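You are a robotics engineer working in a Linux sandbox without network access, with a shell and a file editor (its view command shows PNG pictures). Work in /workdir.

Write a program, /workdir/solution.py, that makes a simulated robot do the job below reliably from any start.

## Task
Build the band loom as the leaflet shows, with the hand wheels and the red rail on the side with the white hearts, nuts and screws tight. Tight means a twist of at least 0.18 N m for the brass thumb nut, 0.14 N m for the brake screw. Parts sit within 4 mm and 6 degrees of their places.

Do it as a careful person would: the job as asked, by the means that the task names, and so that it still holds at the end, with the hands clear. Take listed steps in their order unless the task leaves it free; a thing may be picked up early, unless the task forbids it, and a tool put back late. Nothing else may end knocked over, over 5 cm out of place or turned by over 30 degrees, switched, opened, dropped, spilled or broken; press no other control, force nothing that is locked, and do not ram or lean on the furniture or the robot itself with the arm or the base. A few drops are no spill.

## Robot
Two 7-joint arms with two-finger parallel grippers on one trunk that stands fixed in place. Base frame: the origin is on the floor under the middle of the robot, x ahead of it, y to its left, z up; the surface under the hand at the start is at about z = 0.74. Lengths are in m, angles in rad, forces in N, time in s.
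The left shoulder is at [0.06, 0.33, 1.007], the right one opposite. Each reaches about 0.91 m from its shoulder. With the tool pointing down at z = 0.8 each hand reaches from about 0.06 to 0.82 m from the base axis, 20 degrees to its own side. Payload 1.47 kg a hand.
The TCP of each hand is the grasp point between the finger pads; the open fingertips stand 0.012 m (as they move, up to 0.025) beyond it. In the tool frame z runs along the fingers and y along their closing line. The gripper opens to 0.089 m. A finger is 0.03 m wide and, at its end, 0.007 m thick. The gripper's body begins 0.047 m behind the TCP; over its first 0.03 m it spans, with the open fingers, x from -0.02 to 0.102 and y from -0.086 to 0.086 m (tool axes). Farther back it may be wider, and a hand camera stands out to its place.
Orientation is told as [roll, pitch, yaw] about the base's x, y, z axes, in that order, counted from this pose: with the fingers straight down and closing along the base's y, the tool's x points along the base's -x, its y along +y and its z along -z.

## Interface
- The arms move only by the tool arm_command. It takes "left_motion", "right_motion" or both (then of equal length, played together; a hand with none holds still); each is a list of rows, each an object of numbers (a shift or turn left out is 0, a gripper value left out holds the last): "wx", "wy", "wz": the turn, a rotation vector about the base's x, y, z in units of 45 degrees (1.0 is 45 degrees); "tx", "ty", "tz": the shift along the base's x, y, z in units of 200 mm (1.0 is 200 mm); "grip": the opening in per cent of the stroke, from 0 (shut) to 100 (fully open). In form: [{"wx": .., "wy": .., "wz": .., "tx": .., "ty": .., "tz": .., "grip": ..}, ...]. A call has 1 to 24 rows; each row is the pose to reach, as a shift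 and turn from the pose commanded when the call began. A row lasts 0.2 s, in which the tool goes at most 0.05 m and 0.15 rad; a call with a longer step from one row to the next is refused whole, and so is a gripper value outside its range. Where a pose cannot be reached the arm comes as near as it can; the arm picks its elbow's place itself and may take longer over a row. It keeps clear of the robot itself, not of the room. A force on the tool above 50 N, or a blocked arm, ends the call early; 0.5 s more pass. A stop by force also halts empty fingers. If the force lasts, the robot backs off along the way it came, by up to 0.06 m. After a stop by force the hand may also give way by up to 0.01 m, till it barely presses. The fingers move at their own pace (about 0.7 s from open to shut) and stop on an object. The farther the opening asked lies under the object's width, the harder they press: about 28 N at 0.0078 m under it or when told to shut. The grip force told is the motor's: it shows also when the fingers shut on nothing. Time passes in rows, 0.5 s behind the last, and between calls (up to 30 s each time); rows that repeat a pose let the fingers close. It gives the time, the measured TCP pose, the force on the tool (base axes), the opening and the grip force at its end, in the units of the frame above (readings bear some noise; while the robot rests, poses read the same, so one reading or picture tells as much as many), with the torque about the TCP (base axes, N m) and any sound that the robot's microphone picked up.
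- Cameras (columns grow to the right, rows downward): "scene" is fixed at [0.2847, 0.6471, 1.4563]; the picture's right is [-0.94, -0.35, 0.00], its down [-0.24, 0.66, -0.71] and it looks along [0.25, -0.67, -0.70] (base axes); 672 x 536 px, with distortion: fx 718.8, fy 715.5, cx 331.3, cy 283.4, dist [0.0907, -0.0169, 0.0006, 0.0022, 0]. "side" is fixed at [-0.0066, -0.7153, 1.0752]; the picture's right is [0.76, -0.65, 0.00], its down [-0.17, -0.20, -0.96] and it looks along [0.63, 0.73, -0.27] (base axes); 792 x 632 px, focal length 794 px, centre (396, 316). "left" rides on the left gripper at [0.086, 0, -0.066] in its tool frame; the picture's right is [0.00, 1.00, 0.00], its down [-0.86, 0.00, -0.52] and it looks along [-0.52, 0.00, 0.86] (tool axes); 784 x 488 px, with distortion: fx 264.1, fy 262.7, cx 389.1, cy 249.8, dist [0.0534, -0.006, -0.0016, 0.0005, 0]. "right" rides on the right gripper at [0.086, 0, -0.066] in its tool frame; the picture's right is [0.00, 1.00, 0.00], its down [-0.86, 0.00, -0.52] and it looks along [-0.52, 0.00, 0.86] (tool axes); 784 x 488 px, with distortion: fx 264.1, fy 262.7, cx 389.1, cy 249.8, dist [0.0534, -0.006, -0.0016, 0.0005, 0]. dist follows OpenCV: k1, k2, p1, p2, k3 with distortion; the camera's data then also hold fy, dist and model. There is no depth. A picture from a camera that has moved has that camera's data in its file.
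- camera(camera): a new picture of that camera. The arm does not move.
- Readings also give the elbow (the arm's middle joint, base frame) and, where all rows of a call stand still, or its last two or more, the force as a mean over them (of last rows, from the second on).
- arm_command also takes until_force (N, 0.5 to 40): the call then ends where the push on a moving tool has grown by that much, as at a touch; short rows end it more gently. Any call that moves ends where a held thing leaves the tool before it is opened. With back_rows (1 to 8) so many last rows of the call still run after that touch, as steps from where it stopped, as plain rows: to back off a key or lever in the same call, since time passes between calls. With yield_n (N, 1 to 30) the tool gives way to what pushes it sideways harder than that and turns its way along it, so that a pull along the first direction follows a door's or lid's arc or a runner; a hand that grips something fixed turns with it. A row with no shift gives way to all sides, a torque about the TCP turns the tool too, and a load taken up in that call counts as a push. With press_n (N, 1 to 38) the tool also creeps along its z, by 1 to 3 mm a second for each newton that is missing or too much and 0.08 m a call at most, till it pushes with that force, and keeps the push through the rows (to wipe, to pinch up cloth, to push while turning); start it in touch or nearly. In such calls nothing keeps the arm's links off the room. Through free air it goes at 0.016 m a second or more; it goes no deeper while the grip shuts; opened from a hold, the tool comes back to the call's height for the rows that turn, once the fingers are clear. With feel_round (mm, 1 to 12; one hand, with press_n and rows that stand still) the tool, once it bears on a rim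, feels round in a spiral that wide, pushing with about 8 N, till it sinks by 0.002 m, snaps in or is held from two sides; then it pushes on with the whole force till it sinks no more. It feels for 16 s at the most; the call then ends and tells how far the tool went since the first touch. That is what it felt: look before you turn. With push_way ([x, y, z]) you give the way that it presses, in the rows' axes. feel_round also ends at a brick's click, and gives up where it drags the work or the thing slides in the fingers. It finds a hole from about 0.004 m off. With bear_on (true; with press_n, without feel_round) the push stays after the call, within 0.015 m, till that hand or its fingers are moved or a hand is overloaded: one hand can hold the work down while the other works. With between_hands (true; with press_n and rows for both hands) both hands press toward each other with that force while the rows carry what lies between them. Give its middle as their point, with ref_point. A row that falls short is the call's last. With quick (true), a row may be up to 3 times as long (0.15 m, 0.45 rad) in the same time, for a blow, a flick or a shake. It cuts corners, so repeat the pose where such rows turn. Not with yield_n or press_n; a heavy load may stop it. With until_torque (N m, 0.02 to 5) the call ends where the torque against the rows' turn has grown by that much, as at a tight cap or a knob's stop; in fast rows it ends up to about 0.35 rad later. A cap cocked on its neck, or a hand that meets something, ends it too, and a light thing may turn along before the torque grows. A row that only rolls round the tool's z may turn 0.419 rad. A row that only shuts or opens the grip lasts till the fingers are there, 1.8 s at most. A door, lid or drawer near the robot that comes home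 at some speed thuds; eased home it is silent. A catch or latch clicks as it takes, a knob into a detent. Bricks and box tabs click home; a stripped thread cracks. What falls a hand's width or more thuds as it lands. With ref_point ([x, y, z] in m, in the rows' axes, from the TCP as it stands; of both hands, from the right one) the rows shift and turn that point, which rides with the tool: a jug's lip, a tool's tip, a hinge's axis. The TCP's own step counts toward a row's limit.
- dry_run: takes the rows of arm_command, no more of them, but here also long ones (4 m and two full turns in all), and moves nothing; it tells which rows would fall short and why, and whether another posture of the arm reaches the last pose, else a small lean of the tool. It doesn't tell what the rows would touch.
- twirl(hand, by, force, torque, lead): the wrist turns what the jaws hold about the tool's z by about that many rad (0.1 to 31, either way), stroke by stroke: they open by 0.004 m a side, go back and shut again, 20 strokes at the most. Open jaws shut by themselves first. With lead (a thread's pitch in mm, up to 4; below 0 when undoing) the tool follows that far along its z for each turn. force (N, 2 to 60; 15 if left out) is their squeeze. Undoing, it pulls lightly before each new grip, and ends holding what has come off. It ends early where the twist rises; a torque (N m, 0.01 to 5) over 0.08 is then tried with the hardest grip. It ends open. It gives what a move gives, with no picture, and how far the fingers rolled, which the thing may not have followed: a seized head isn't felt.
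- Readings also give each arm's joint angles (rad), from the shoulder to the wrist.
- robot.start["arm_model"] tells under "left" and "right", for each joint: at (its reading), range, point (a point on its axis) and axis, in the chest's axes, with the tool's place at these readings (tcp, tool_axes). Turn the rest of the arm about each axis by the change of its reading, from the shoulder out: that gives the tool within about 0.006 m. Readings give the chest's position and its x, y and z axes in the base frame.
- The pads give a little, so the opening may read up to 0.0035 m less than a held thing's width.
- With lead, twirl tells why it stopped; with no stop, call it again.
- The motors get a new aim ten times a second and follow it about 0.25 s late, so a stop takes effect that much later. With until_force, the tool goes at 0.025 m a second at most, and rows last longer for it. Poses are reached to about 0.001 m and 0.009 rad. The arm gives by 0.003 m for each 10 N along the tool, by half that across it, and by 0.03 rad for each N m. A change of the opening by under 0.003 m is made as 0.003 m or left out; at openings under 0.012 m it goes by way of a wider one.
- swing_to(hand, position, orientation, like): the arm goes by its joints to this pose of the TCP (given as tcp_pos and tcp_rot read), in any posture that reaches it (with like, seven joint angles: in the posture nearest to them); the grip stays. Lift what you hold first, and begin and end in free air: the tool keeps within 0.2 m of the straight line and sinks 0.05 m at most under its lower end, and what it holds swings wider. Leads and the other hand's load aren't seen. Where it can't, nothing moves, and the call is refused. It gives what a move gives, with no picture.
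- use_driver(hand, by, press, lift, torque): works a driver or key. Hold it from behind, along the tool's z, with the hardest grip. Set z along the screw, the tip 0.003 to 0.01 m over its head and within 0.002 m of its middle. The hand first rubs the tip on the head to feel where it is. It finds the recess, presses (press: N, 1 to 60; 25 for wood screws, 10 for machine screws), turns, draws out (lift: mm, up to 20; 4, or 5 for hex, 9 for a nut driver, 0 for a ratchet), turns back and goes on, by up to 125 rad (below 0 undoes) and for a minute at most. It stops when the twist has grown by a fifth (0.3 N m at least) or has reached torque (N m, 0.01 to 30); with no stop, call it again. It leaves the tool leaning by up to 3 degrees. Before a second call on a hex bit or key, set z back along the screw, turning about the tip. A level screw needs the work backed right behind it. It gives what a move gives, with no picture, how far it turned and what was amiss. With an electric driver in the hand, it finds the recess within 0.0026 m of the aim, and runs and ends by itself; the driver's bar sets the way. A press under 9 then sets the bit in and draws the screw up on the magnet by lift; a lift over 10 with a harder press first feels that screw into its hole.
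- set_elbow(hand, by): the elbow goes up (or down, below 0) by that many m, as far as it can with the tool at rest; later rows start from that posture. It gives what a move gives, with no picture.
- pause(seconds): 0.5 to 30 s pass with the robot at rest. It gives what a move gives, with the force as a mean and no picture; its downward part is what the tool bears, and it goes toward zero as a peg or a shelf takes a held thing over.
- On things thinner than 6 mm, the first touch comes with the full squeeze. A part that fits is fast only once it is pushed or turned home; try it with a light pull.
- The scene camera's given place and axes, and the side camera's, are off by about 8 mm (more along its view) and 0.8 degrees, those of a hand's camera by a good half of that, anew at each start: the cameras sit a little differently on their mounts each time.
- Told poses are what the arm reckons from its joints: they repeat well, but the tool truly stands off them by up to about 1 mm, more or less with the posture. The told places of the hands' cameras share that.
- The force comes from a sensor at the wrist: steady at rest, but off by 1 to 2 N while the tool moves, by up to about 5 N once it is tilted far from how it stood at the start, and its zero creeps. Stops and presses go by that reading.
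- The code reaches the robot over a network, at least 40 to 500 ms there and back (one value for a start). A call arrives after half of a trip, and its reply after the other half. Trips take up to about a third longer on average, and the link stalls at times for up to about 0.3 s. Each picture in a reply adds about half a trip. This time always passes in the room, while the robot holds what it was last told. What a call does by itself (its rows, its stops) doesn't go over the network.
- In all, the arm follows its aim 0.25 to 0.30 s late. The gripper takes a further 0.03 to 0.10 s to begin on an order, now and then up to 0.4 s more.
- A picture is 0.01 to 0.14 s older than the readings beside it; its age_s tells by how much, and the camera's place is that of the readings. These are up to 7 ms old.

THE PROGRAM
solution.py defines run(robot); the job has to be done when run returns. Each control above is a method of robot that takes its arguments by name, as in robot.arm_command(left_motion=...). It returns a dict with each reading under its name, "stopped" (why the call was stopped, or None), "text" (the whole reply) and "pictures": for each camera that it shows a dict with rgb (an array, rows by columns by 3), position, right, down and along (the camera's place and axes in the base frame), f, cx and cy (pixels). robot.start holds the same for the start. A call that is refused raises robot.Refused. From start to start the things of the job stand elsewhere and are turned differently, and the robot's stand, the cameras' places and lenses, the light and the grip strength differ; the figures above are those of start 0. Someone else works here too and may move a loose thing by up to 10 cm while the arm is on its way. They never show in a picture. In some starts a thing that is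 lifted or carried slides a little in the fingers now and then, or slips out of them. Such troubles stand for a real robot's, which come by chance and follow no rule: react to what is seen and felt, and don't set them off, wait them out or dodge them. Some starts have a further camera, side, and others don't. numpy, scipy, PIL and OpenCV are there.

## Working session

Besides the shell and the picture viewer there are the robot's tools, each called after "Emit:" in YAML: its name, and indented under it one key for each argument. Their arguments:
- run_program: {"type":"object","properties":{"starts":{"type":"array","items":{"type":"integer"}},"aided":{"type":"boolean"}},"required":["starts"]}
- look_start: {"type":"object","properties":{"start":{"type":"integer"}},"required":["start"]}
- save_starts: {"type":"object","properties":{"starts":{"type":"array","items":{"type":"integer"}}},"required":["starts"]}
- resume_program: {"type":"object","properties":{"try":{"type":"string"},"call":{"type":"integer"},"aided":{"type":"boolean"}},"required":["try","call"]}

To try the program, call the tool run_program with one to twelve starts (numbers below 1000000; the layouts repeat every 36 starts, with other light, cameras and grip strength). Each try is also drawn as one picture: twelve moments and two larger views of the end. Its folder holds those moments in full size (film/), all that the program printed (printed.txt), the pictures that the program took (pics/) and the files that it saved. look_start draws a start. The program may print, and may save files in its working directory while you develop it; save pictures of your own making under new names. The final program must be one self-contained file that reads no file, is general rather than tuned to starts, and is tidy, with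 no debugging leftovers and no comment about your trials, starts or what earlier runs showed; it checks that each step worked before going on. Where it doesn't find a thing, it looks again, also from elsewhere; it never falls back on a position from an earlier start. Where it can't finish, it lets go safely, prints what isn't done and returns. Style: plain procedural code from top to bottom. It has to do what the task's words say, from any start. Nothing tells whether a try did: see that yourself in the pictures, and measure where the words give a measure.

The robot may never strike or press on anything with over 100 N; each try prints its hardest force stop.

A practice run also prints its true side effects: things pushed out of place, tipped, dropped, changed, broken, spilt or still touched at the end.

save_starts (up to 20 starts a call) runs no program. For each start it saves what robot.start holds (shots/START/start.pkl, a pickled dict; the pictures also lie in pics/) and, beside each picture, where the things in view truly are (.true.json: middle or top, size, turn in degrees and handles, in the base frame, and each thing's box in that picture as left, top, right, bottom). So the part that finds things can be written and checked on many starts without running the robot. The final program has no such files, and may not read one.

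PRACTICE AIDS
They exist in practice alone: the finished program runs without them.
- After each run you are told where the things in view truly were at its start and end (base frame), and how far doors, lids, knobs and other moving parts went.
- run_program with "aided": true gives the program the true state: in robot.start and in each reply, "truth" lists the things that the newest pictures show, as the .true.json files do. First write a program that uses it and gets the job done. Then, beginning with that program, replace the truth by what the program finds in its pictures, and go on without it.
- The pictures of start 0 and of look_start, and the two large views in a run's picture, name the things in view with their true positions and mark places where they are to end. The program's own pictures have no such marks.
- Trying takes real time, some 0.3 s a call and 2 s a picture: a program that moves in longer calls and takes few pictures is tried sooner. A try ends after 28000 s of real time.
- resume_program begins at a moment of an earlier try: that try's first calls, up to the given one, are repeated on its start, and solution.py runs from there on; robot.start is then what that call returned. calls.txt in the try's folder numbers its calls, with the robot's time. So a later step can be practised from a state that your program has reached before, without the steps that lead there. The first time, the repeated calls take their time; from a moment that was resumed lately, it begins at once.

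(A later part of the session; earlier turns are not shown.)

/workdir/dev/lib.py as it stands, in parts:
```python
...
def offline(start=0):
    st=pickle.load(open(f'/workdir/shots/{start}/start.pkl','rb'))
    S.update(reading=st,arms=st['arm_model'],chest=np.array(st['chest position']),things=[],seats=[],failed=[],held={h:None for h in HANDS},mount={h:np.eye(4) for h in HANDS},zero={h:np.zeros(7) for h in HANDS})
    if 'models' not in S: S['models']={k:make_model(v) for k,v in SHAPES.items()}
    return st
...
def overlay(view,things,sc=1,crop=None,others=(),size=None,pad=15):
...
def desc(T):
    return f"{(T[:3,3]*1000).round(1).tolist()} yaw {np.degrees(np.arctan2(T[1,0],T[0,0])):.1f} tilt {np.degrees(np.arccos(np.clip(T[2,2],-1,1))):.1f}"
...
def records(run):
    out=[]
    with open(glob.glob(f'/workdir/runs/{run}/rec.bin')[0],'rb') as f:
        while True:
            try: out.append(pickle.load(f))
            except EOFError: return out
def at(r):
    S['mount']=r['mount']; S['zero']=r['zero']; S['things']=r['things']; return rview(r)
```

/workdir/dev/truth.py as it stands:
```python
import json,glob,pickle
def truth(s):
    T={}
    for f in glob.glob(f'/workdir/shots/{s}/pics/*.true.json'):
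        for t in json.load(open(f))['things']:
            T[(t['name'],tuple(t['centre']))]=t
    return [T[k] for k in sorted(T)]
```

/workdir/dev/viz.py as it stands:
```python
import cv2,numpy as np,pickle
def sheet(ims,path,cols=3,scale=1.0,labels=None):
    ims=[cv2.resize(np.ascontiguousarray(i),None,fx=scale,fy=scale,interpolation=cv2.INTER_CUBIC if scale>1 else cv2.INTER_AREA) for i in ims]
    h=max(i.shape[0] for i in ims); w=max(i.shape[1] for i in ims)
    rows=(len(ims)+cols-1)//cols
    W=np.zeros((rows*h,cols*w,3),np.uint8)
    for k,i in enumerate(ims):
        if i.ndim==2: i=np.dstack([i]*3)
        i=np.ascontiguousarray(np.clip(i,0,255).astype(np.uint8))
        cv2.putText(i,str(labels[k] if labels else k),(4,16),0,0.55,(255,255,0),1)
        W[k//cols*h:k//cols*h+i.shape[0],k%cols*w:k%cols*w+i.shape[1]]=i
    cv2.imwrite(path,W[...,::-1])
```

```bash
cd /workdir; cat src/h_handle.py src/i_task.py; cat dev/lib.py dev/rec.py dev/ed.py
```

```text
# ---------------------------------------------------------------- keeping track

def occupant(seat):
    """The part that sits in a seat, or on its thread."""
    if seat["on"]["pose"] is not None:
        goal = spot_pose(seat)
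        for thing in every(seat["kind"]):
            x, y, z = thing["pose"][:3, 3] - goal[:3, 3]
            z -= np.clip(z, -THREAD * bool(seat["torque"]), 0)
            angle = angles_to(S["models"][seat["kind"]], thing["pose"][:3, :3], goal[None, :3, :3])[0]
            if length(np.array([x, y, z])) < 3.5 * MM and angle < 5.5:
                return thing
    return None


def loose(kind):
    seated = [occupant(seat) for seat in S["seats"]]
    return [thing for thing in every(kind) if not any(thing is part for part in seated)]


def shift_loom(T):
    """Gives the base a new pose, and with it the parts in their seats."""
    base = every("base")[0]
    change = levelled(T, BASE_Z) @ inverse(base["pose"])
    for thing in [base] + [part for part in map(occupant, S["seats"]) if part]:
        thing["pose"] = change @ thing["pose"]


def refit(thing, views, others):
    """Fits a resting thing anew in close views; gives how well and how fully it shows there, and its pose."""
    kind = thing["kind"]
    flat = laid_flat(S["models"][kind], thing["pose"])
    give = 0.002 if flat is not None and length(step_between(flat, thing["pose"])[3:]) < 0.02 else 0.02
    T = fit_pose(kind, thing["pose"], views, others, (6, 4, 3, 2, 1.5, 1.5), (0.002, 0.002, give / 20, give, give, 0.05))
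    return *agreement(kind, T, views, others), T


def lose(thing):
    thing.update(last=thing["pose"], pose=None)


def check_round(views):
    """Makes sure that the things near by are where they were."""
    missing = []
    for thing in known():
        near = [view for view in views if length(view["camera"][:3, 3] - thing["pose"][:3, 3]) < 0.3]
        if near and thing["kind"] not in ("mat", "leaflet", "base"):
            score, count, _ = refit(thing, near, known([thing]))
            log("   round", thing["kind"], round(score, 2), round(count, 2)) if count > 0.5 and score < 0.45 else None
            if count > 0.5 and score < 0.28 - 0.14 * thing.get("doubts", 0):
                missing.append(thing)
    for thing in missing:
        lose(thing)
    if missing:
        raise Trouble(f"the {missing[0]['kind']} does not show where it was")


def find_again(thing):
    """Looks for a thing at its last place, then round it, then everywhere."""
    last = thing["last"][:3, 3].copy()
    last[2] = min(last[2], ground_under(last) + 0.04)
    views = look_closer(last, 3, 0.2 + S["models"][thing["kind"]]["size"] / 3)
    find([thing], views, last, 0.012, 0.5 - 0.05 * thing.get("doubts", 0), True)
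    if thing["pose"] is None and not seek([thing], views, last, 0.14):
        if thing["kind"] not in GRIPS:
            S["things"] = [other for other in S["things"] if other is not thing]
            return
        seek_everywhere([thing], views, 1)
    stayed = length(thing["pose"][:3, 3] - thing["last"][:3, 3]) < 4 * MM
    thing.update(doubts=thing.get("doubts", 0) + 1 if stayed else 0, views=None)
    log("found again", thing["kind"], desc(thing["pose"]), round(thing["merit"], 2), stayed)


def check_loom():
    """Looks at the loom from several sides, follows it if it was moved, and checks its parts."""
    base = every("base")[0]
    views = look_closer(on_base(0, 0, 20), 3, 0.24)
    score, _, T = refit(base, views, known([base]))
    log("loom", round(score, 2), (step_between(base["pose"], T) * 1000).round(1))
    if score < 0.5:
        things, S["things"] = S["things"], [thing for thing in S["things"] if thing["kind"] == "mat"]
        fits = [c for c in candidates("base", views, base["pose"][:3, 3], 0.13, False, 2) if c["merit"] > 0.25]
        S["things"] = things
        if fits:
            T = aligned(S["models"]["base"], base["pose"], max(fits, key=lambda c: c["merit"])["pose"])
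    shift_loom(T)
    check_round(views)


# ---------------------------------------------------------------- picking up and setting down

def reach_in(hand, tool):
    """Goes the last stretch along the fingers; tells whether they got there without meeting anything."""
    rows = [backed(tool, d * MM) for d in (10, 7.5, 5, 2.5, 0)]
    stopped = move(hand, backed(tool, 0.04), rest=1) or move(hand, rows, until_force=4)
    return not stopped or length(step_between(tool, tool_pose(hand))[:3]) < 3 * MM


def back_off(hand, gap):
    grip(hand, gap)
    move(hand, backed(tool_pose(hand), APPROACH), pace=0.4, rest=1)


def pick_up(way):
    """Looks at the part from close by, grips it and lifts it."""
    hand, thing, gap = way["hand"], way["thing"], way["width"] + way["play"]
    travel(hand, backed(way["take"], APPROACH), gap)
    view = take_view(hand)
    score, _, T = refit(thing, [view], known([thing]))
    step = step_between(thing["pose"], T)
    log("pick", thing["kind"], round(score, 2), (step * 1000).round(1), desc(T))
    if score < 0.48 - 0.12 * thing.get("doubts", 0) or length(step[:3]) > 5 * MM * (1 + thing.get("doubts", 0)):
        lose(thing)
        raise Trouble(f"the {thing['kind']} does not show where it was")
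    tool, thing["pose"] = T @ inverse(thing["pose"]) @ way["take"], T
    check_round([view])
    depth, reached = depth_of(thing), reach_in(hand, tool)
    if reached:
        grip(hand, 0)
    lose(thing)
    if not reached or abs(finger_gap(hand) + 0.5 * MM - way["width"]) > 3 * MM:
        S["failed"].append((hand, way["take"]))
        back_off(hand, gap)
        raise Trouble(f"the {thing['kind']} was not gripped as planned")
    off = apply(inverse(tool_pose(hand)), tool[:3, 3]) * [1, 0, 1]
    thing.update(in_hand=pose(off) @ inverse(way["grip"]), width=finger_gap(hand), doubts=0)
    S["held"][hand] = thing
    if move(hand, shifted(tool_pose(hand), Z * (depth + HOVER)), pace=0.3):
        raise Trouble(f"the {thing['kind']} could not be lifted")


def see_in_hand(hand, view):
    """Measures how the part sits between the fingers, where it may have slid or turned; tells how well it shows."""
    thing, tool = S["held"][hand], view["tool"]
    kind, model, others = thing["kind"], S["models"][thing["kind"]], known()

    def fitted(T, give):
        T = fit_pose(kind, T, [view], others, (8, 6, 4, 3, 2, 2), (give, 0.0003, give, 0.005, 30 * give, 0.005), tool[:3, :3])
        return agreement(kind, T, [view], others)[0], T

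    score, T = fitted(tool @ thing["in_hand"], 1 * MM)
    pad = pose(Z * (tip_reach(thing["width"]) - 6 * MM))
    shifts = np.array(list(itertools.product(range(-18, 19, 2), [0], range(-12, 21, 2)))) * MM
    slides = pose(shifts[:, None], turn(Y, np.arange(-40, 41, 4))).reshape(-1, 4, 4)
    poses = tool @ pad @ slides @ inverse(pad) @ thing["in_hand"]
    shown, near = outline_match(model, poses, prepared(view, model["colour"], []), 1.5 * MM)
    rough = poses[np.argsort(-near / (shown + 0.15))[:40:4]]
    slid = max((fitted(guess, 3 * MM) for guess in [T, *rough]), key=lambda fit: fit[0])
    log("in hand", round(score, 2), (step_between(thing["in_hand"], inverse(tool) @ T) * 1000).round(1), "slid?", round(slid[0], 2), (step_between(thing["in_hand"], inverse(tool) @ slid[1]) * 1000).round(1))
    if slid[0] > score + 0.12:
        score, T = slid
    if score > 0.3:
        thing["in_hand"] = inverse(tool) @ T
    return score


def line_up(way):
    """Holds the part over its spot and measures both in one picture; gives the tool pose that seats it."""
    hand, thing, spot, under = way["hand"], way["thing"], way["spot"], way["spot"]["on"]
    model, goal, tool = S["models"][thing["kind"]], spot_pose(spot), way["put"]
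    for _ in range(4):
        tool = aligned(model, tool @ thing["in_hand"], goal) @ inverse(thing["in_hand"])
        if length(step_between(tool, way["put"]) * np.repeat([1, 0.05], 3)) > 5 * MM and np.isinf(efforts(
                tool[None], way["width"] + PLAY / 2, spot["depth"], obstacles())[HANDS.index(hand), 0]):
            raise Trouble(f"the {thing['kind']} has slid too far in the fingers")
        travel(hand, shifted(tool, Z * (spot["depth"] + HOVER)))
        view = take_view(hand)
        see_in_hand(hand, view)
        if under["kind"] != "mat":
            score, _, T = refit(under, [view], known([under]) + [dict(thing, pose=view["tool"] @ thing["in_hand"])])
            log("ref", round(score, 2), (step_between(under["pose"], T) * 1000).round(1))
            if score < 0.3:
                raise Trouble(f"the {under['kind']} does not show where it was")
            if under["kind"] == "base":
                shift_loom(T)
            goal = T @ spot["at"]
        better = aligned(model, tool @ thing["in_hand"], goal) @ inverse(thing["in_hand"])
        step = step_between(tool, better)
        if length(step[:3]) < 4 * MM and length(step[3:]) < 0.07:
            return better
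    raise Trouble(f"the {thing['kind']} could not be lined up")


def sink(hand, height):
    """Lowers the tool gently till it bears, to a height at the most."""
    start = tool_pose(hand)
    drops = np.arange(2 * MM, start[2, 3] - height + 2 * MM, 2 * MM)
    return move(hand, shifted(start, -np.outer(drops, Z)), until_force=4) if len(drops) else None


def lower(hand, tool, depth):
    """Lowers the part, feeling for the way in where it meets a rim; tells whether it bears at its place."""
    move(hand, shifted(tool, Z * (depth + 4 * MM)), rest=1)
    for width in (3, 3, 5) if depth else (0,):
        sink(hand, tool[2, 3] - (4 * MM if depth else 15 * MM))
        log("left", round((tool_pose(hand)[2, 3] - tool[2, 3]) * 1000, 1))
        if width and tool_pose(hand)[2, 3] > tool[2, 3] + 2 * MM:
            move(hand, tool_pose(hand), rest=2, press_n=10, feel_round=width, push_way=[0, 0, -1])
            log("felt", (step_between(tool, tool_pose(hand)) * 1000).round(1))
        if tool_pose(hand)[2, 3] < tool[2, 3] + 2.5 * MM:
            return True
    return False


def let_go(hand, gap):
    thing = S["held"][hand]
    thing["pose"], S["held"][hand] = tool_pose(hand) @ thing["in_hand"], None
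    back_off(hand, gap)


def set_down(way):
    """Sets the held part in its spot, lets go, and sees that it stays there."""
    hand, thing, spot = way["hand"], way["thing"], way["spot"]
    for _ in range(3):
        tool = line_up(way)
        if lower(hand, tool, spot["depth"]) or not spot["depth"]:
            break
        move(hand, shifted(tool_pose(hand), Z * (tool[2, 3] + spot["depth"] + HOVER - tool_pose(hand)[2, 3])), pace=0.2)
    else:
        raise Trouble(f"the {thing['kind']} did not go in")
    let_go(hand, way["width"] + way["play"])
    thing["pose"] = aligned(S["models"][thing["kind"]], thing["pose"], spot_pose(spot))
    view = take_view(hand)
    score, _, T = refit(thing, [view], known([thing]))
    step = step_between(thing["pose"], T)
    log("placed", round(score, 2), (step * 1000).round(1))
    if score < 0.4 or length(step[:3]) > 3 * MM or length(step[3:]) > 0.08:
        lose(thing)
        raise Trouble(f"the {thing['kind']} does not show where it was put")
    if spot["on"]["kind"] == "mat" or "rail" in thing["kind"]:
        thing["pose"] = T
    check_round([view])


def put_aside(hand):
    """Sets the held part down on the mat or back in its holder; failing that, on what is under it."""
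    thing, mat, around = S["held"][hand], every("mat")[0], obstacles()
    see_in_hand(hand, take_view(hand))
    grips = dict(tools=inverse(thing["in_hand"])[None], widths=np.array([thing["width"]]))
    spots = stopovers(thing, around)
    if thing["kind"] in HOLDERS and any(length(holder["pose"][:2, 3] - thing["last"][:2, 3]) < 0.01
                                        for holder in every(HOLDERS[thing["kind"]])):
        spots.append(make_spot(mat, inverse(mat["pose"]) @ thing["last"], 0.018))
    ways = []
    for spot in spots:
        costs, tools = (a[HANDS.index(hand), 0] for a in holds(thing["kind"], spot, around, grips, np.array([True]), PLAY / 2))
        ways.append(dict(cost=costs + 3 * length(tools[:3, 3] - tool_pose(hand)[:3, 3]) - 100 * spot["depth"], hand=hand,
                         thing=thing, spot=spot, put=tools, width=thing["width"], play=PLAY / 2))
    ways.sort(key=lambda way: way["cost"])
    for way in [way for way in ways if way["cost"] < 99][:2]:
        try:
            return set_down(way)
        except Trouble:
            if not S["held"][hand]:
                raise
    if ways:
        travel(hand, pose([*spot_pose(ways[0]["spot"])[:2, 3], max(tool_pose(hand)[2, 3], 0.87)], tool_pose(hand)[:3, :3]))
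    sink(hand, TABLE_Z)
    let_go(hand, thing["width"] + PLAY)
    lose(thing)


def fasten(seat):
    """Grips a nut or screw that stands on its thread from above, and turns it till it is tight."""
    thing, home = occupant(seat), shifted(spot_pose(seat), -THREAD * Z)
    radius, underside = S["models"][thing["kind"]]["drums"][0, :2]
    gap = 2 * radius + PLAY
    tools = pose(home[:3, 3] + Z * (underside + 2 * MM + tip_reach(2 * radius)), turn(Z, np.arange(0, 360, 15)) @ TOOL_AT_ZERO)
    costs = efforts(tools, gap, HOVER, obstacles([thing]))
    k, g = np.unravel_index(np.argmin(costs), costs.shape)
    hand, tool = HANDS[k], tools[g]
    if np.isinf(costs[k, g]):
        raise Blocked(f"the {thing['kind']} can't be reached from above")
    travel(hand, backed(tool, APPROACH), gap)
    start = on_thread(seat, thing, take_view(hand))
    tool = shifted(tool, (start[:3, 3] - home[:3, 3]) * [1, 1, 0])
    stopped = None if reach_in(hand, backed(tool, max(start[2, 3] - home[2, 3], 0))) else "the fingers met something"
    for _ in range(0 if stopped else 5):
        stopped = command("twirl", hand=hand, by=16, lead=PITCH / MM, torque=seat["torque"])["stopped"]
        if stopped:
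            break
        if tool_pose(hand)[2, 3] < tool[2, 3] + 1 * MM:
            move(hand, backed(tool_pose(hand), 2.5 * MM))
    back_off(hand, gap)
    end = on_thread(seat, thing, take_view(hand))
    if "torque" not in str(stopped) or end[2, 3] > home[2, 3] + 3 * MM:
        raise Trouble(f"the {thing['kind']} is not tight: {stopped}")
    seat["tight"] = True


def on_thread(seat, thing, view):
    """Measures where a nut or screw stands on its thread."""
    under, kind = seat["on"], thing["kind"]
    score, _, T = refit(under, [view], known([under]))
    axis, others = (T if score > 0.4 else under["pose"]) @ seat["at"], known([thing])
    fits = [fit_pose(kind, shifted(axis, -drop * Z), [view], others, (4, 3, 2, 1.5, 1.5), (4e-4, 4e-4, 0.004, 0.01, 0.01, 1e-4))
            for drop in np.arange(-THREAD / 2, 1.1 * THREAD, THREAD / 2)]
    score, T = max(((agreement(kind, T, [view], others)[0], T) for T in fits), key=lambda fit: fit[0])
    log("on thread", round(score, 2), (step_between(axis, T) * 1000).round(1), desc(T))
    thing["pose"] = pose([*spot_pose(seat)[:2, 3], T[2, 3]], axis[:3, :3])
    if score < 0.35 - 0.1 * thing.get("doubts", 0):
        lose(thing)
        raise Trouble(f"the {kind} does not show on its thread")
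    return T


# ---------------------------------------------------------------- the loom

def seats():
    """The leaflet's steps 2 to 9: where each part goes, how far it slides in, and the twist that makes it tight."""
    base, rail = every("base")[0], every("red rail")[0]
    along, across = turn(Z, 90), turn(Y, 90)
    rows = [("notched post", base, (x, y, 18.8), along, 16, 0) for y in (-110, 110) for x in (68, -68)]
    rows += [("grooved post", base, (x, 0, 18.8), turn(Z, -90 * np.sign(x)), 105, 0) for x in (59, -59)]
    rows += [("warp beam", base, (0, 110, 38.8), across, 20, 0), ("cloth beam", base, (0, -110, 38.8), across, 20, 0)]
    rows += [("red rail", base, (-68, 0, 55.6), along, 37, 0), ("blue rail", base, (68, 0, 55.6), along, 37, 0)]
    rows += [("washer", base, (x, 0, 68.6), along, 25, 0) for x in (68, -68)]
    rows += [("nut", base, (x, 0, 85.7), along, 11, 0.26) for x in (68, -68)]
    rows += [("screw", rail, (x, 0, 11.2), along, 14, 0.2) for x in (110, -110)]
    rows += [("heddle", base, (0, 0, 45.8), along, 53, 0)]
    return [make_spot(on, pose(np.array(at) * MM, R), depth * MM, kind=kind, torque=torque, tight=not torque, mishaps=0)
            for kind, on, at, R, depth, torque in rows]


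def undone():
    return [seat for seat in S["seats"] if not (occupant(seat) and seat["tight"])]


def recover():
    """Empties the hands and finds what is missing."""
    for hand in HANDS:
        if S["held"][hand]:
            check_loom()
            put_aside(hand)
    for thing in lost(S["things"]):
        find_again(thing)


def work_on(seat):
    """Makes one move toward a seat: tightens its part, brings one to it, or sets one down for a better grip."""
    if occupant(seat):
        return fasten(seat)
    way = plan(loose(seat["kind"]), seat)
    log("PLAN", seat["kind"], way["hand"], round(way["cost"], 1), "final" if way["spot"] is seat else "stop")
    end = way["take"]
    try:
        pick_up(way)
        end = way["put"]
        set_down(way)
    except Trouble as trouble:
        if isinstance(trouble, Blocked) or S["held"][way["hand"]]:
            S["failed"].append((way["hand"], end))
        raise


def build():
    """Takes the leaflet's steps in their order, and after a mishap goes on from how things then stand."""
    for _ in range(120):
        try:
            recover()
            if not undone():
                check_loom()
                return
            checkpoint(undone()[0]["kind"])
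            work_on(undone()[0])
        except (Trouble, S["robot"].Refused) as trouble:
            print("Trying again:", trouble)
            log("TROUBLE", trouble)
            seat = (undone() or S["seats"][-1:])[0]
            seat["mishaps"] += 1
            if seat["mishaps"] > 9:
                raise
    raise Trouble("there were too many moves")


def clear_hands():
    """Sets down what is still held, and takes both hands away from the work."""
    for hand in HANDS:
        for step in (put_aside, let_down, park):
            try:
                if S["held"][hand] or step is park:
                    step(hand)
            except (Trouble, S["robot"].Refused) as trouble:
                print("While clearing the hands:", trouble)


def let_down(hand):
    sink(hand, TABLE_Z)
    let_go(hand, S["held"][hand]["width"] + PLAY)


def park(hand):
    if length(tool_pose(hand)[:3, 3] - park_pose(hand)[:3, 3]) > 0.02:
        cross(hand, park_pose(hand), None, 0)


def run(robot):
    try:
        set_up(robot)
        find_parts(look_round())
        S["seats"] = seats()
        build()
    except (Trouble, robot.Refused) as trouble:
        print("Giving up:", trouble)
    clear_hands()
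    left = [seat["kind"] for seat in undone()] if S["seats"] else ["all parts"]
    print("Not done: " + ", ".join(left) if left else "The loom is built.")
"""dev: load the src modules into one namespace"""
import glob,sys,pickle,time,numpy as np,cv2
sys.path.insert(0,'/workdir/dev')
for _f in sorted(glob.glob('/workdir/src/*.py')):
    exec(compile(open(_f).read(),_f,'exec'),globals())
from viz import sheet
np.set_printoptions(precision=4,suppress=True,linewidth=170)
def offline(start=0):
    st=pickle.load(open(f'/workdir/shots/{start}/start.pkl','rb'))
    S.update(reading=st,arms=st['arm_model'],chest=np.array(st['chest position']),things=[],seats=[],failed=[],held={h:None for h in HANDS},mount={h:np.eye(4) for h in HANDS},zero={h:np.zeros(7) for h in HANDS})
    if 'models' not in S: S['models']={k:make_model(v) for k,v in SHAPES.items()}
    return st
def old_views(path,he=None):
    out=[]
    for p in pickle.load(open(path,'rb')):
        h=p['cam']
        if h not in HANDS: continue
        S['reading']=p['reading']
        if he is not None:
            e=np.load(he); S['mount'][h]=pose(e[3:],Rotation.from_rotvec(e[:3]).as_matrix().T)
        out.append(make_view(p,h,tool_pose(h),finger_gap(h)))
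    return out
def overlay(view,things,sc=1,crop=None,others=(),size=None,pad=15):
    im=np.clip(view['rgb'],0,255).astype(np.uint8); lo=np.zeros(2,int)
    H,W=im.shape[:2]
    if crop is not None:
        m=S['models'][crop['kind']]; uv=project(view,apply(crop['pose'],m['edges'][:,:3]))[0]
        lo=np.clip(uv.min(0)-pad,0,[W-10,H-10]).astype(int); hi=np.clip(uv.max(0)+pad,lo+10,[W,H]).astype(int)
        im=im[lo[1]:hi[1],lo[0]:hi[0]]
        if size: sc=size/max(im.shape[:2])
    im=np.ascontiguousarray(cv2.resize(im,None,fx=sc,fy=sc,interpolation=cv2.INTER_CUBIC))
    for t in things:
        if t['pose'] is None: continue
        e=shown_edges(S['models'][t['kind']],t['pose'],view,[o for o in others if o is not t and o['pose'] is not None])
        if not len(e): continue
        for q in (project(view,apply(t['pose'],e[:,:3]))[0]-lo+0.5)*sc-0.5:
            cv2.circle(im,(int(round(q[0])),int(round(q[1]))),1 if sc>1.1 else 0,(255,0,255),-1)
    return im
def desc(T):
    return f"{(T[:3,3]*1000).round(1).tolist()} yaw {np.degrees(np.arctan2(T[1,0],T[0,0])):.1f} tilt {np.degrees(np.arccos(np.clip(T[2,2],-1,1))):.1f}"
def load(run):
    d=pickle.load(open(glob.glob(f'/workdir/runs/{run}*/rec.pkl')[0],'rb')); S['mount']=d['mount']; S['zero']=d['zero']; S['things']=d['things']; return d
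def rview(r):
    p=dict(r['picture']); p['rgb']=cv2.imdecode(p['rgb'],1); return make_view(p,r['hand'],r['tool'],r['levers'],r['gap'])
from truth import truth
NAMES={'wooden washer':'washer','brake rail':'red rail','plain rail':'blue rail','rigid heddle':'heddle','brass thumb nut':'nut','brake screw':'screw'}
def true_list(s): return [dict(t,kind=NAMES.get(t['name'],t['name'])) for t in truth(s%36)]
SURV=['007_start0','007_start5']+[f'008_start{s}' for s in (2,3,6,8,9,12,16,19,21,30)]
def load(run):
    d=pickle.load(open(f'/workdir/runs/{run}/rec.pkl','rb')); S['mount']=d['mount']; S['zero']=d['zero']; S['things']=d['things']; return d
def records(run):
    out=[]
    with open(glob.glob(f'/workdir/runs/{run}/rec.bin')[0],'rb') as f:
        while True:
            try: out.append(pickle.load(f))
            except EOFError: return out
def at(r):
    S['mount']=r['mount']; S['zero']=r['zero']; S['things']=r['things']; return rview(r)
"""dev: logging and recording around the src modules"""
import lib,pickle,time,traceback,numpy as np,cv2,resource
from lib import S,desc
T0=time.time(); NP=[0]; TRUTH=[None]
def log(*a):
    with open('log.txt','a') as f: print(f"[{time.time()-T0:4.0f} {S['reading']['time'] if 'reading' in S else 0:4.0f}]",*a,file=f)
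lib.log=log
_cmd=lib.command; NC=[0]
def command(control,**k):
    try: r=_cmd(control,**k)
    except Exception as e: log('REFUSED',control,str(e)[:300]); raise
    NC[0]+=1
    if control=='camera':
        h=k['camera']; p=dict(r['pictures'][h]); p['rgb']=cv2.imencode('.png',p['rgb'])[1]; TRUTH[0]=r.get('truth')
        with open('rec.bin','ab') as f: pickle.dump(dict(picture=p,hand=h,tool=lib.joint_state(h)[0],levers=lib.joint_state(h)[1],gap=lib.finger_gap(h),truth=r.get('truth'),call=NC[0],mount=dict(S['mount']),zero=dict(S['zero']),things=[dict(kind=t['kind'],pose=t['pose']) for t in S['things']],held=S['held'][h] and dict(kind=S['held'][h]['kind'],in_hand=S['held'][h]['in_hand'],width=S['held'][h]['width'])),f)
        log(f'#{NC[0]} picture {NP[0]}',h); NP[0]+=1
    else:
        h=k.get('hand') or ('left' if 'left_motion' in k else 'right')
        o={a:b for a,b in k.items() if a not in('hand','left_motion','right_motion','position','orientation','like','push_way')}
        log(f"#{NC[0]} {control[:5]} {h[0]} n={len(k.get(h+'_motion',[]))} {o or ''} p={np.round(np.array(r[h+'_tcp_pos'])*1000,1).tolist()} r={np.round(np.degrees(r[h+'_tcp_rot'])).astype(int).tolist()} F={r[h+'_contact_force']} gap={r[h+'_finger_gap']*1000:.1f} q357={np.round(r[h+'_joint angles'],1)[[2,4,6]].tolist()} {(r['stopped'] or '').replace('the force on the tool changed by as much as was asked; the commanded pose now lies on the row','touch').split(chr(39)+'s line')[0]}")
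        extra=[l for l in r['text'].split('\n') if l and not l.startswith(('left_','right_','chest','time','left joints','right joints','stopped','truth'))]
        if extra: log('    ',extra)
    return r
lib.command=command
lib.desc=desc
def checkpoint(tag=''):
    pickle.dump({k:v for k,v in S.items() if k not in('robot','models')},open(f'state{NC[0]}.pkl','wb')); log(f'=== checkpoint {NC[0]} {tag} {resource.getrusage(0).ru_maxrss>>10}MB cpu {time.process_time():.0f}')
    if NC[0] and not S.get('listed'):
        S['listed']=1
        for t in S['things']: log('  have',t['kind'],desc(t['pose']),round(t.get('merit',0),2))
lib.checkpoint=checkpoint
def restore(robot,path):
    S.update(pickle.load(open(path,'rb'))); S['robot']=robot; S['reading']=robot.start
    S['models']={k:lib.make_model(v) for k,v in lib.SHAPES.items()}; NC[0]=int(path.split('state')[-1][:-4])
def show_truth(kinds=None):
    for t in (TRUTH[0] or []):
        k=lib.NAMES.get(t['name'],t['name'])
        if kinds is None or k in kinds: log('   truth',k,t['centre'],t.get('yaw'),t.get('tilt'))
def guarded(f,*a):
    try: f(*a)
    except Exception: print(traceback.format_exc()[-900:]); log(traceback.format_exc())
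    log('END')
def sub(f,a,b,n=1):
    f=f if f.startswith('/') else '/workdir/'+f
    s=open(f).read(); assert s.count(a)>=1,(f,a); open(f,'w').write(s.replace(a,b) if n==0 else s.replace(a,b,n))
def put(f,name,text):
    """replace a whole top-level function"""
    import re
    f='/workdir/'+f; s=open(f).read(); m=re.search(r'^def '+name+r'\(.*?(?=^def |^# ---|\Z)',s,re.S|re.M); assert m,name
    end=m.end()==len(s)
    open(f,'w').write((s[:m.start()]+(text.strip('\n')+('\n' if end else '\n\n\n') if text else '')+s[m.end():]).rstrip('\n')+'\n')
```

View /workdir/start0/pics/000_scene.png

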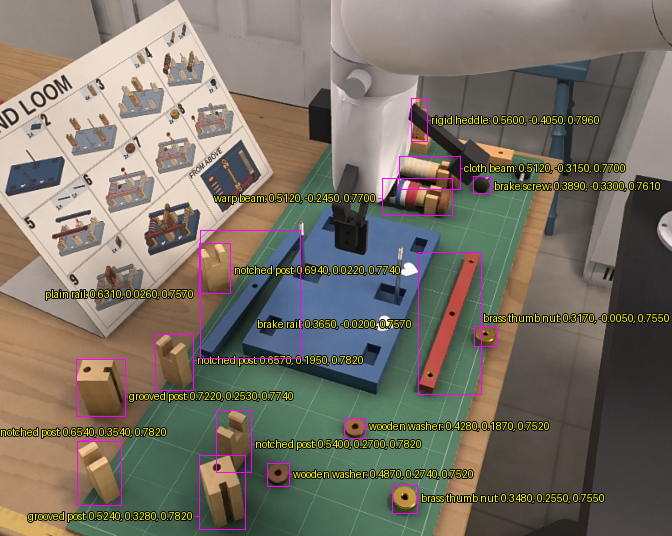

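```bash
cd /workdir; ls runs/ | tail -15; ls runs/012_start38 | head -50 | tr '\n' ' '; cat > dev/fl.sh <<'EOF'
#!/bin/bash
grep -v "^\[.*\] #\|have\|checkpoint\|^\[.*\]      \[" /workdir/runs/$1/log.txt | cut -c7-170
EOF
chmod +x dev/fl.sh; dev/fl.sh 012_start38 | head -120
```

```text
008_start9
009_start0
010_start0
011_start0
012_start36
012_start37
012_start38
012_start39
012_start41
012_start45
012_start48
012_start52
012_start55
012_start57
012_start66
calls.txt film film.png log.txt pics printed.txt rec.bin solution.py state118.pkl state131.pkl state146.pkl state164.pkl state177.pkl state224.pkl state236.pkl state254.pkl state267.pkl state283.pkl state296.pkl state320.pkl state339.pkl state352.pkl state366.pkl state383.pkl state398.pkl state432.pkl state470.pkl state506.pkl state55.pkl state558.pkl state576.pkl  136] PLAN notched post left 1.5 final
 174] pick notched post 0.77 [-0.2 -0.3 -0.   0.2  0.4 -0.7] [536.4, 295.6, 781.1] yaw 171.3 tilt 0.0
 185] in hand 0.7 [-0.2  0.1  0.3 -0.   9.1  0.2] slid? 0.93 [ -8.7   0.1   3.6  -0.9 443.    0.6]
 185] ref 0.84 [-0.4  0.1 -0.1  0.9 -1.2 -0.8]
 187] in hand 0.89 [-0.3 -0.1 -1.1  0.8  1.2 -1. ] slid? 0.9 [-0.2 -0.2 -1.1  1.3  1.4 -1.4]
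 187] ref 0.82 [-0.1 -0.1  0.1 -0.   2.3  2. ]
 191] left 7.9
 209] felt [ 0.3  1.2  7.  -1.   2.8 -5.5]
 210] left 6.9
 227] felt [ -0.5   2.5   5.8  10.  -12.6 -14.9]
 228] left 5.7
 245] felt [ -7.7  -5.1   5.5   5.8 -19.8 -32.3]
 248] in hand 0.84 [-1.3  0.2  0.6 -1.  -7.5  1.6] slid? 0.89 [-1.9  0.4  0.9 -1.1 -7.4  2.1]
 248] ref 0.37 [-1.6 -1.4  0.   0.9  0.6  8.7]
 251] left 18.5
 268] felt [  0.5   2.   18.5  -9.4  -4.  -19.9]
 269] left 18.5
 287] felt [  0.3   4.6  18.6 -17.4   3.3 -21.5]
 288] left 18.6
 302] felt [ -6.3   4.    8.8  -3.4  -3.9 -17.9]
 304] in hand 0.92 [-0.5  0.2 -0.1 -0.9 -2.4  1.2] slid? 0.94 [-0.6  0.3 -0.1 -1.3 -2.2  1.8]
 304] ref 0.53 [ -2.9  -1.6   0.   -0.7   1.9 -13. ]
 306] in hand 0.9 [-0.1  0.  -0.1  0.2 -2.1 -0.1] slid? 0.9 [-0.2  0.  -0.1  0.2 -2.1 -0.1]
 306] ref 0.85 [ -0.7  -0.2   0.    0.1   2.  -13. ]
 310] left 7.6
 317] felt [ -1.4   1.4   6.5 -18.    6.1  -8.1]
 318] left 6.1
 335] felt [ -0.    3.9   5.7 -13.4 -11.2 -25.9]
 336] left 5.4
 354] felt [ -5.7   0.1   4.9 -12.4 -13.1 -12.8]
 355] TROUBLE the notched post did not go in
 369] loom 0.82 [-4.2 -1.5 -0.1  0.4 -0.1 -5.7]
 369] in hand 0.81 [-1.8  0.1  0.7  0.2 -2.5  0.3] slid? 0.9 [-2.9  0.1  1.2  0.6 -1.5  0.2]
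 374] in hand 0.93 [-0.5  0.1 -0.1  0.2  1.   0.3] slid? 0.94 [-0.7  0.1  0.   0.6  1.2  0.3]
 376] left 2.1
 379] placed 0.12 [-0.7 -0.4  0.  -0.   0.1 -9. ]
 379] TROUBLE the notched post does not show where it was put
 394] found again notched post [391.2, 257.0, 763.5] yaw -144.2 tilt 90.0 0.7 False
 394] PLAN notched post left 1.5 final
 398] pick notched post 0.81 [  0.1  -0.3  -0.   -0.4   0.2 -20.9] [459.5, 389.4, 781.3] yaw 129.6 tilt 0.0
 409] in hand 0.64 [-0.6  0.8  0.4  0.2 -4.9 -1.6] slid? 0.67 [-0.9  0.9  0.8 -2.1 -3.  -3.1]
 409] ref 0.9 [-0.6  0.2  0.   1.4  0.5 -0.6]
 414] left -1.0
 416] placed 0.74 [ 1.1  0.1 -0.   0.1  0.1  7.8]
 416] PLAN notched post right 5.8 stop
 430] pick notched post 0.71 [-0.7  0.1 -0.  -0.  -0.1 -1. ] [606.0, 148.4, 755.0] yaw 148.1 tilt 90.0
 441] in hand 0.71 [ 0.3  0.1  0.4  0.  17.6  1.6] slid? 0.75 [ -1.7   0.    2.   -0.2 -18.4   1.2]
 444] left -0.9
 447] placed 0.82 [-0.7  0.2 -0.  -0.  -0.   5.8]
 447] PLAN notched post left 4.1 final
 467] pick notched post 0.74 [ 0.3 -0.1 -0.   0.  -0.   1.8] [464.3, 289.4, 764.0] yaw 157.5 tilt 90.0
 480] in hand 0.8 [-0.6  0.5  0.2 -0.3 -3.6  3.1] slid? 0.89 [-1.   0.6  1.  -0.7 17.1  4. ]
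 480] ref 0.75 [ 0.4 -0.1  0.1 -0.2 -0.4 -0.7]
 483] left 15.2
 490] felt [ -0.1   1.1  -0.9 -11.6   3.3   4. ]
 493] placed 0.7 [-0.3 -1.4 -0.   0.2 -0.  11.7]
 493] PLAN notched post left 4.8 stop
 499] pick notched post 0.73 [-0.  -0.1 -0.  -0.2 -0.2  0.5] [391.2, 256.9, 763.5] yaw 142.4 tilt 90.0
 509] in hand 0.7 [0.1 0.6 0.2 3.7 6.1 2.4] slid? 0.73 [ -1.9   0.6  -2.    3.1 -86.3   2.2]
 512] left -0.2
 514] placed 0.73 [ 0.7 -0.6 -0.   0.1 -0.  -0. ]
 514] PLAN notched post left 3.2 final
 522] pick notched post 0.8 [ 0.   0.8 -0.  -0.1 -0.  -0.5] [360.4, 289.3, 764.0] yaw -11.6 tilt 90.0
 535] in hand 0.75 [  0.5  -0.2   1.1  -0.1 -15.9  -1.4] slid? 0.93 [  -0.8   -0.3   -1.3   -0.3 -233.3   -1.4]
 535] ref 0.82 [-0.1  0.2  0.1  0.7  0.8  0.5]
 537] in hand 0.88 [ 0.6  0.1 -0.4 -0.5 -2.1  0.9] slid? 0.96 [ -1.7   0.1   4.6  -0.6 269.6   1.2]
 537] ref 0.82 [ 0.  -0.1  0.   0.3  0.3  0.3]
 540] left 14.8
 550] felt [ -2.    0.   14.5  -2.8 -27.5 -10. ]
 552] left 14.4
 569] felt [ 3.  -1.8 11.5  5.3  4.7 -9.9]
 570] left 11.4
 578] felt [ -2.    0.5  11.4  -8.2 -11.1 -16.9]
 581] in hand 0.9 [-0.3  0.2 -1.1 -1.  -6.6  1.4] slid? 0.97 [ -2.6   0.2   3.9  -0.7 266.8   1.4]
 581] ref 0.67 [-1.7  3.4 -0.   0.9 -0.7 -6.1]
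 584] left 19.0
 594] felt [ -2.7  -0.4  13.5  -7.9 -22.9  -8.9]
 595] left 12.1
 605] felt [ -2.3  -4.1  12.7  -3.8 -21.4  -4. ]
 606] left 13.2
 623] felt [ -3.  -14.2  11.2  22.7  -8.6  -5.3]
 626] in hand 0.86 [ -0.9   0.1  -0.6  -0.4 -10.1   0.6] slid? 0.86 [ -1.    0.1  -0.6  -0.7 -10.3   0.9]
 626] ref 0.19 [-0.1  0.6 -0.   0.2 -0.6  2.6]
 626] TROUBLE the base does not show where it was
 638] loom 0.11 [-0.6  0.5  0.   0.6  0.1 -7.8]
 638] in hand 0.7 [ 1.4 -0.2 -1.3  0.9 -0.6 -1.6] slid? 0.78 [ 2.4 -0.4 -1.9  1.5 -1.7 -2.6]
 646] in hand 0.76 [-0.2  0.7  0.3 -0.7 -0.2  3.8] slid? 0.85 [-0.2  0.9  0.3 -0.6 -0.2  5. ]
 648] left 4.6
 651] placed 0.63 [ 0.7 -1.   0.  -0.1 -0.1 -3.8]
 651] PLAN notched post right 1.5 final
 663] pick notched post 0.21 [-0.7  0.6 -0.   0.   0.  17.3] [359.7, 288.7, 782.0] yaw 135.8 tilt 0.0
 663] TROUBLE the notched post does not show where it was
 682] found again notched post [364.8, 283.2, 780.9] yaw 135.7 tilt 0.0 0.67 False
 682] PLAN notched post right 1.5 final
 695] pick notched post 0.83 [ -0.    0.   -0.   -0.3   0.2 -13.2] [364.8, 283.2, 780.9] yaw 134.9 tilt 0.0
 706] TROUBLE the notched post slipped out of the fingers
 729] found again notched post [462.9, 260.9, 756.6] yaw 57.1 tilt 90.0 0.69 False
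 729] PLAN notched post left 4.7 stop
 737] pick notched post 0.78 [-0.1  0.2 -0.  -0.2 -0.   2.7] [462.8, 261.1, 756.6] yaw 57.2 tilt 90.0
 747] in hand 0.72 [  0.2   0.7   0.9   0.2 -37.3   0.7] slid? 0.73 [  0.2   0.7   0.9  -0.3 -39.2  -1.1]
 750] left -0.3
 753] placed 0.72 [ 0.5 -0.7 -0.  -0.1  0.1  2.6]
 753] PLAN notched post left 3.1 final
 761] pick notched post 0.7 [ 0.1  0.1 -0.  -0.1  0.1 -2.6] [360.3, 288.6, 756.9] yaw -179.9 tilt 90.0
 774] in hand 0.68 [  0.8   0.8   2.1  -0.6 -24.9   2.3] slid? 0.69 [  0.8   0.9   2.1  -1.  -35.1   2.8]
 774] ref 0.73 [ 0.5 -0.5 -0.  -0.6 -0.1 -0.6]
 777] left 15.0
 783] felt [-1.   0.5 -1.3 -0.3 22.8  2.4]
 786] placed 0.61 [-1.2  0.2 -0.1 -0.1 -0.1  1.7]
 786] PLAN notched post left 5.0 stop
 792] pick notched post 0.74 [-0.6 -0.2 -0.  -0.2 -0.2 -3.4] [631.2, 360.2, 748.1] yaw 64.6 tilt 90.0
 802] in hand 0.74 [ 0.8  0.2  0.1  2.7 -6.   0.2] slid? 0.74 [ 0.8  0.2  0.1  2.6 -6.5  0.1]
 806] left -0.3
 808] placed 0.74 [ 0.4 -0.5 -0.  -0.1  0.1 -3.9]
 808] PLAN notched post right 3.4 final
 824] pick notched post 0.69 [ 0.6 -0.3 -0.  -0.2 -0.  -3.5] [360.7, 288.4, 756.9] yaw 179.6 tilt 90.0
 831] TROUBLE no free path
 843] loom 0.74 [-0.3  0.4 -0.  -0.  -1.3 -1.5]
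 843] in hand 0.72 [ -0.2  -0.1   1.1   4.1 -19.6  -5.5] slid? 0.77 [ -0.4  -0.2   1.3   6.4 -32.8  -8.7]
 850] in hand 0.72 [ -0.7   0.3  -0.    1.3 -16.6  -2.4] slid? 0.77 [ -0.8   0.3   0.1   1.2 -20.5  -2.3]
```

```bash
cd /workdir; cat dev/viz.py; cat > dev/w1.py <<'EOF'
import sys; sys.path.insert(0,'/workdir/dev')
from lib import *
offline()
run=sys.argv[1]; R=records(run)
ims=[]
for i in map(int,sys.argv[2:]):
    r=R[i]; v=at(r)
    th=[dict(kind=r['held']['kind'],pose=v['tool']@r['held']['in_hand'])] if r['held'] else []
    print(i,r['call'],r['hand'],r['held'] and r['held']['kind'],[ (t['name'],t['centre'],t.get('yaw'),t.get('tilt')) for t in r['truth'] if th and np.linalg.norm(np.array(t['centre'])-th[0]['pose'][:3,3])<0.03], th and desc(th[0]['pose']))
    ims.append(overlay(v,th,sc=2)[2*100:2*420,2*230:2*550])
cv2.imwrite('pics/a.png',np.hstack(ims)[...,::-1])
EOF
grep -n "picture" runs/012_start38/log.txt | sed -n 24,34p; python3 - <<'EOF'
import sys; sys.path.insert(0,'/workdir/dev')
from lib import *
R=records('012_start38')
print([(i,r['call']) for i,r in enumerate(R) if r['held']])
print(R[30]['truth'][:3])
EOF
```

```text
import cv2,numpy as np,pickle
def sheet(ims,path,cols=3,scale=1.0,labels=None):
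    ims=[cv2.resize(np.ascontiguousarray(i),None,fx=scale,fy=scale,interpolation=cv2.INTER_CUBIC if scale>1 else cv2.INTER_AREA) for i in ims]
    h=max(i.shape[0] for i in ims); w=max(i.shape[1] for i in ims)
    rows=(len(ims)+cols-1)//cols
    W=np.zeros((rows*h,cols*w,3),np.uint8)
    for k,i in enumerate(ims):
        if i.ndim==2: i=np.dstack([i]*3)
        i=np.ascontiguousarray(np.clip(i,0,255).astype(np.uint8))
        cv2.putText(i,str(labels[k] if labels else k),(4,16),0,0.55,(255,255,0),1)
        W[k//cols*h:k//cols*h+i.shape[0],k%cols*w:k%cols*w+i.shape[1]]=i
    cv2.imwrite(path,W[...,::-1])
55:[ 229  136] #55 picture 23 right
84:[ 547  174] #58 picture 24 left
91:[ 558  185] #64 picture 25 left
95:[ 562  187] #66 picture 26 left
116:[ 729  248] #76 picture 27 left
137:[ 924  304] #86 picture 28 left
141:[ 927  306] #88 picture 29 left
163:[1100  358] #98 picture 30 left
165:[1108  362] #100 picture 31 left
168:[1123  369] #103 picture 32 left
170:[1125  369] #104 picture 33 left
[(25, 64), (26, 66), (27, 76), (28, 86), (29, 88), (30, 98), (31, 100), (32, 103), (33, 104), (34, 106), (40, 126), (43, 141), (46, 158), (49, 172), (52, 187), (53, 189), (54, 199), (55, 209), (56, 211), (57, 213), (58, 215), (59, 216), (60, 219), (71, 262), (74, 277), (77, 291), (80, 307), (81, 309), (82, 311), (83, 312), (84, 315), (87, 331), (88, 333), (99, 375), (102, 393), (105, 406), (106, 417), (107, 419), (108, 421), (109, 424), (110, 425), (111, 427), (114, 442), (115, 454), (116, 456), (117, 458), (118, 461), (119, 462), (120, 465), (123, 478), (124, 490), (125, 492), (126, 494), (127, 497), (128, 498), (129, 501), (132, 514), (133, 524), (134, 534), (135, 544), (136, 546), (137, 549), (138, 550), (139, 553), (142, 568)]
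[{'name': 'notched post', 'centre': [0.428, 0.1, 0.945], 'size': [0.032, 0.018, 0.068], 'yaw': -89.0, 'tilt': 11, 'foot_top_z': [0.908, 0.981]}, {'name': 'notched post', 'centre': [0.46, 0.39, 0.782], 'size': [0.032, 0.018, 0.068], 'yaw': 130.0, 'tilt': 0, 'foot_top_z': [0.748, 0.816]}, {'name': 'notched post', 'centre': [0.607, 0.148, 0.756], 'size': [0.032, 0.018, 0.068], 'yaw': -149.0, 'tilt': 90, 'foot_top_z': [0.74, 0.772]}]
```

```bash
cd /workdir; python3 dev/w1.py 012_start38 25 26
```

```text
25 64 left notched post [('notched post', [0.477, -0.031, 0.819], -90.0, 1)] [477.5, -29.6, 817.8] yaw 89.9 tilt 0.3
26 66 left notched post [('notched post', [0.478, -0.041, 0.819], -90.0, 25)] [477.7, -29.8, 817.7] yaw 90.0 tilt 0.2
```

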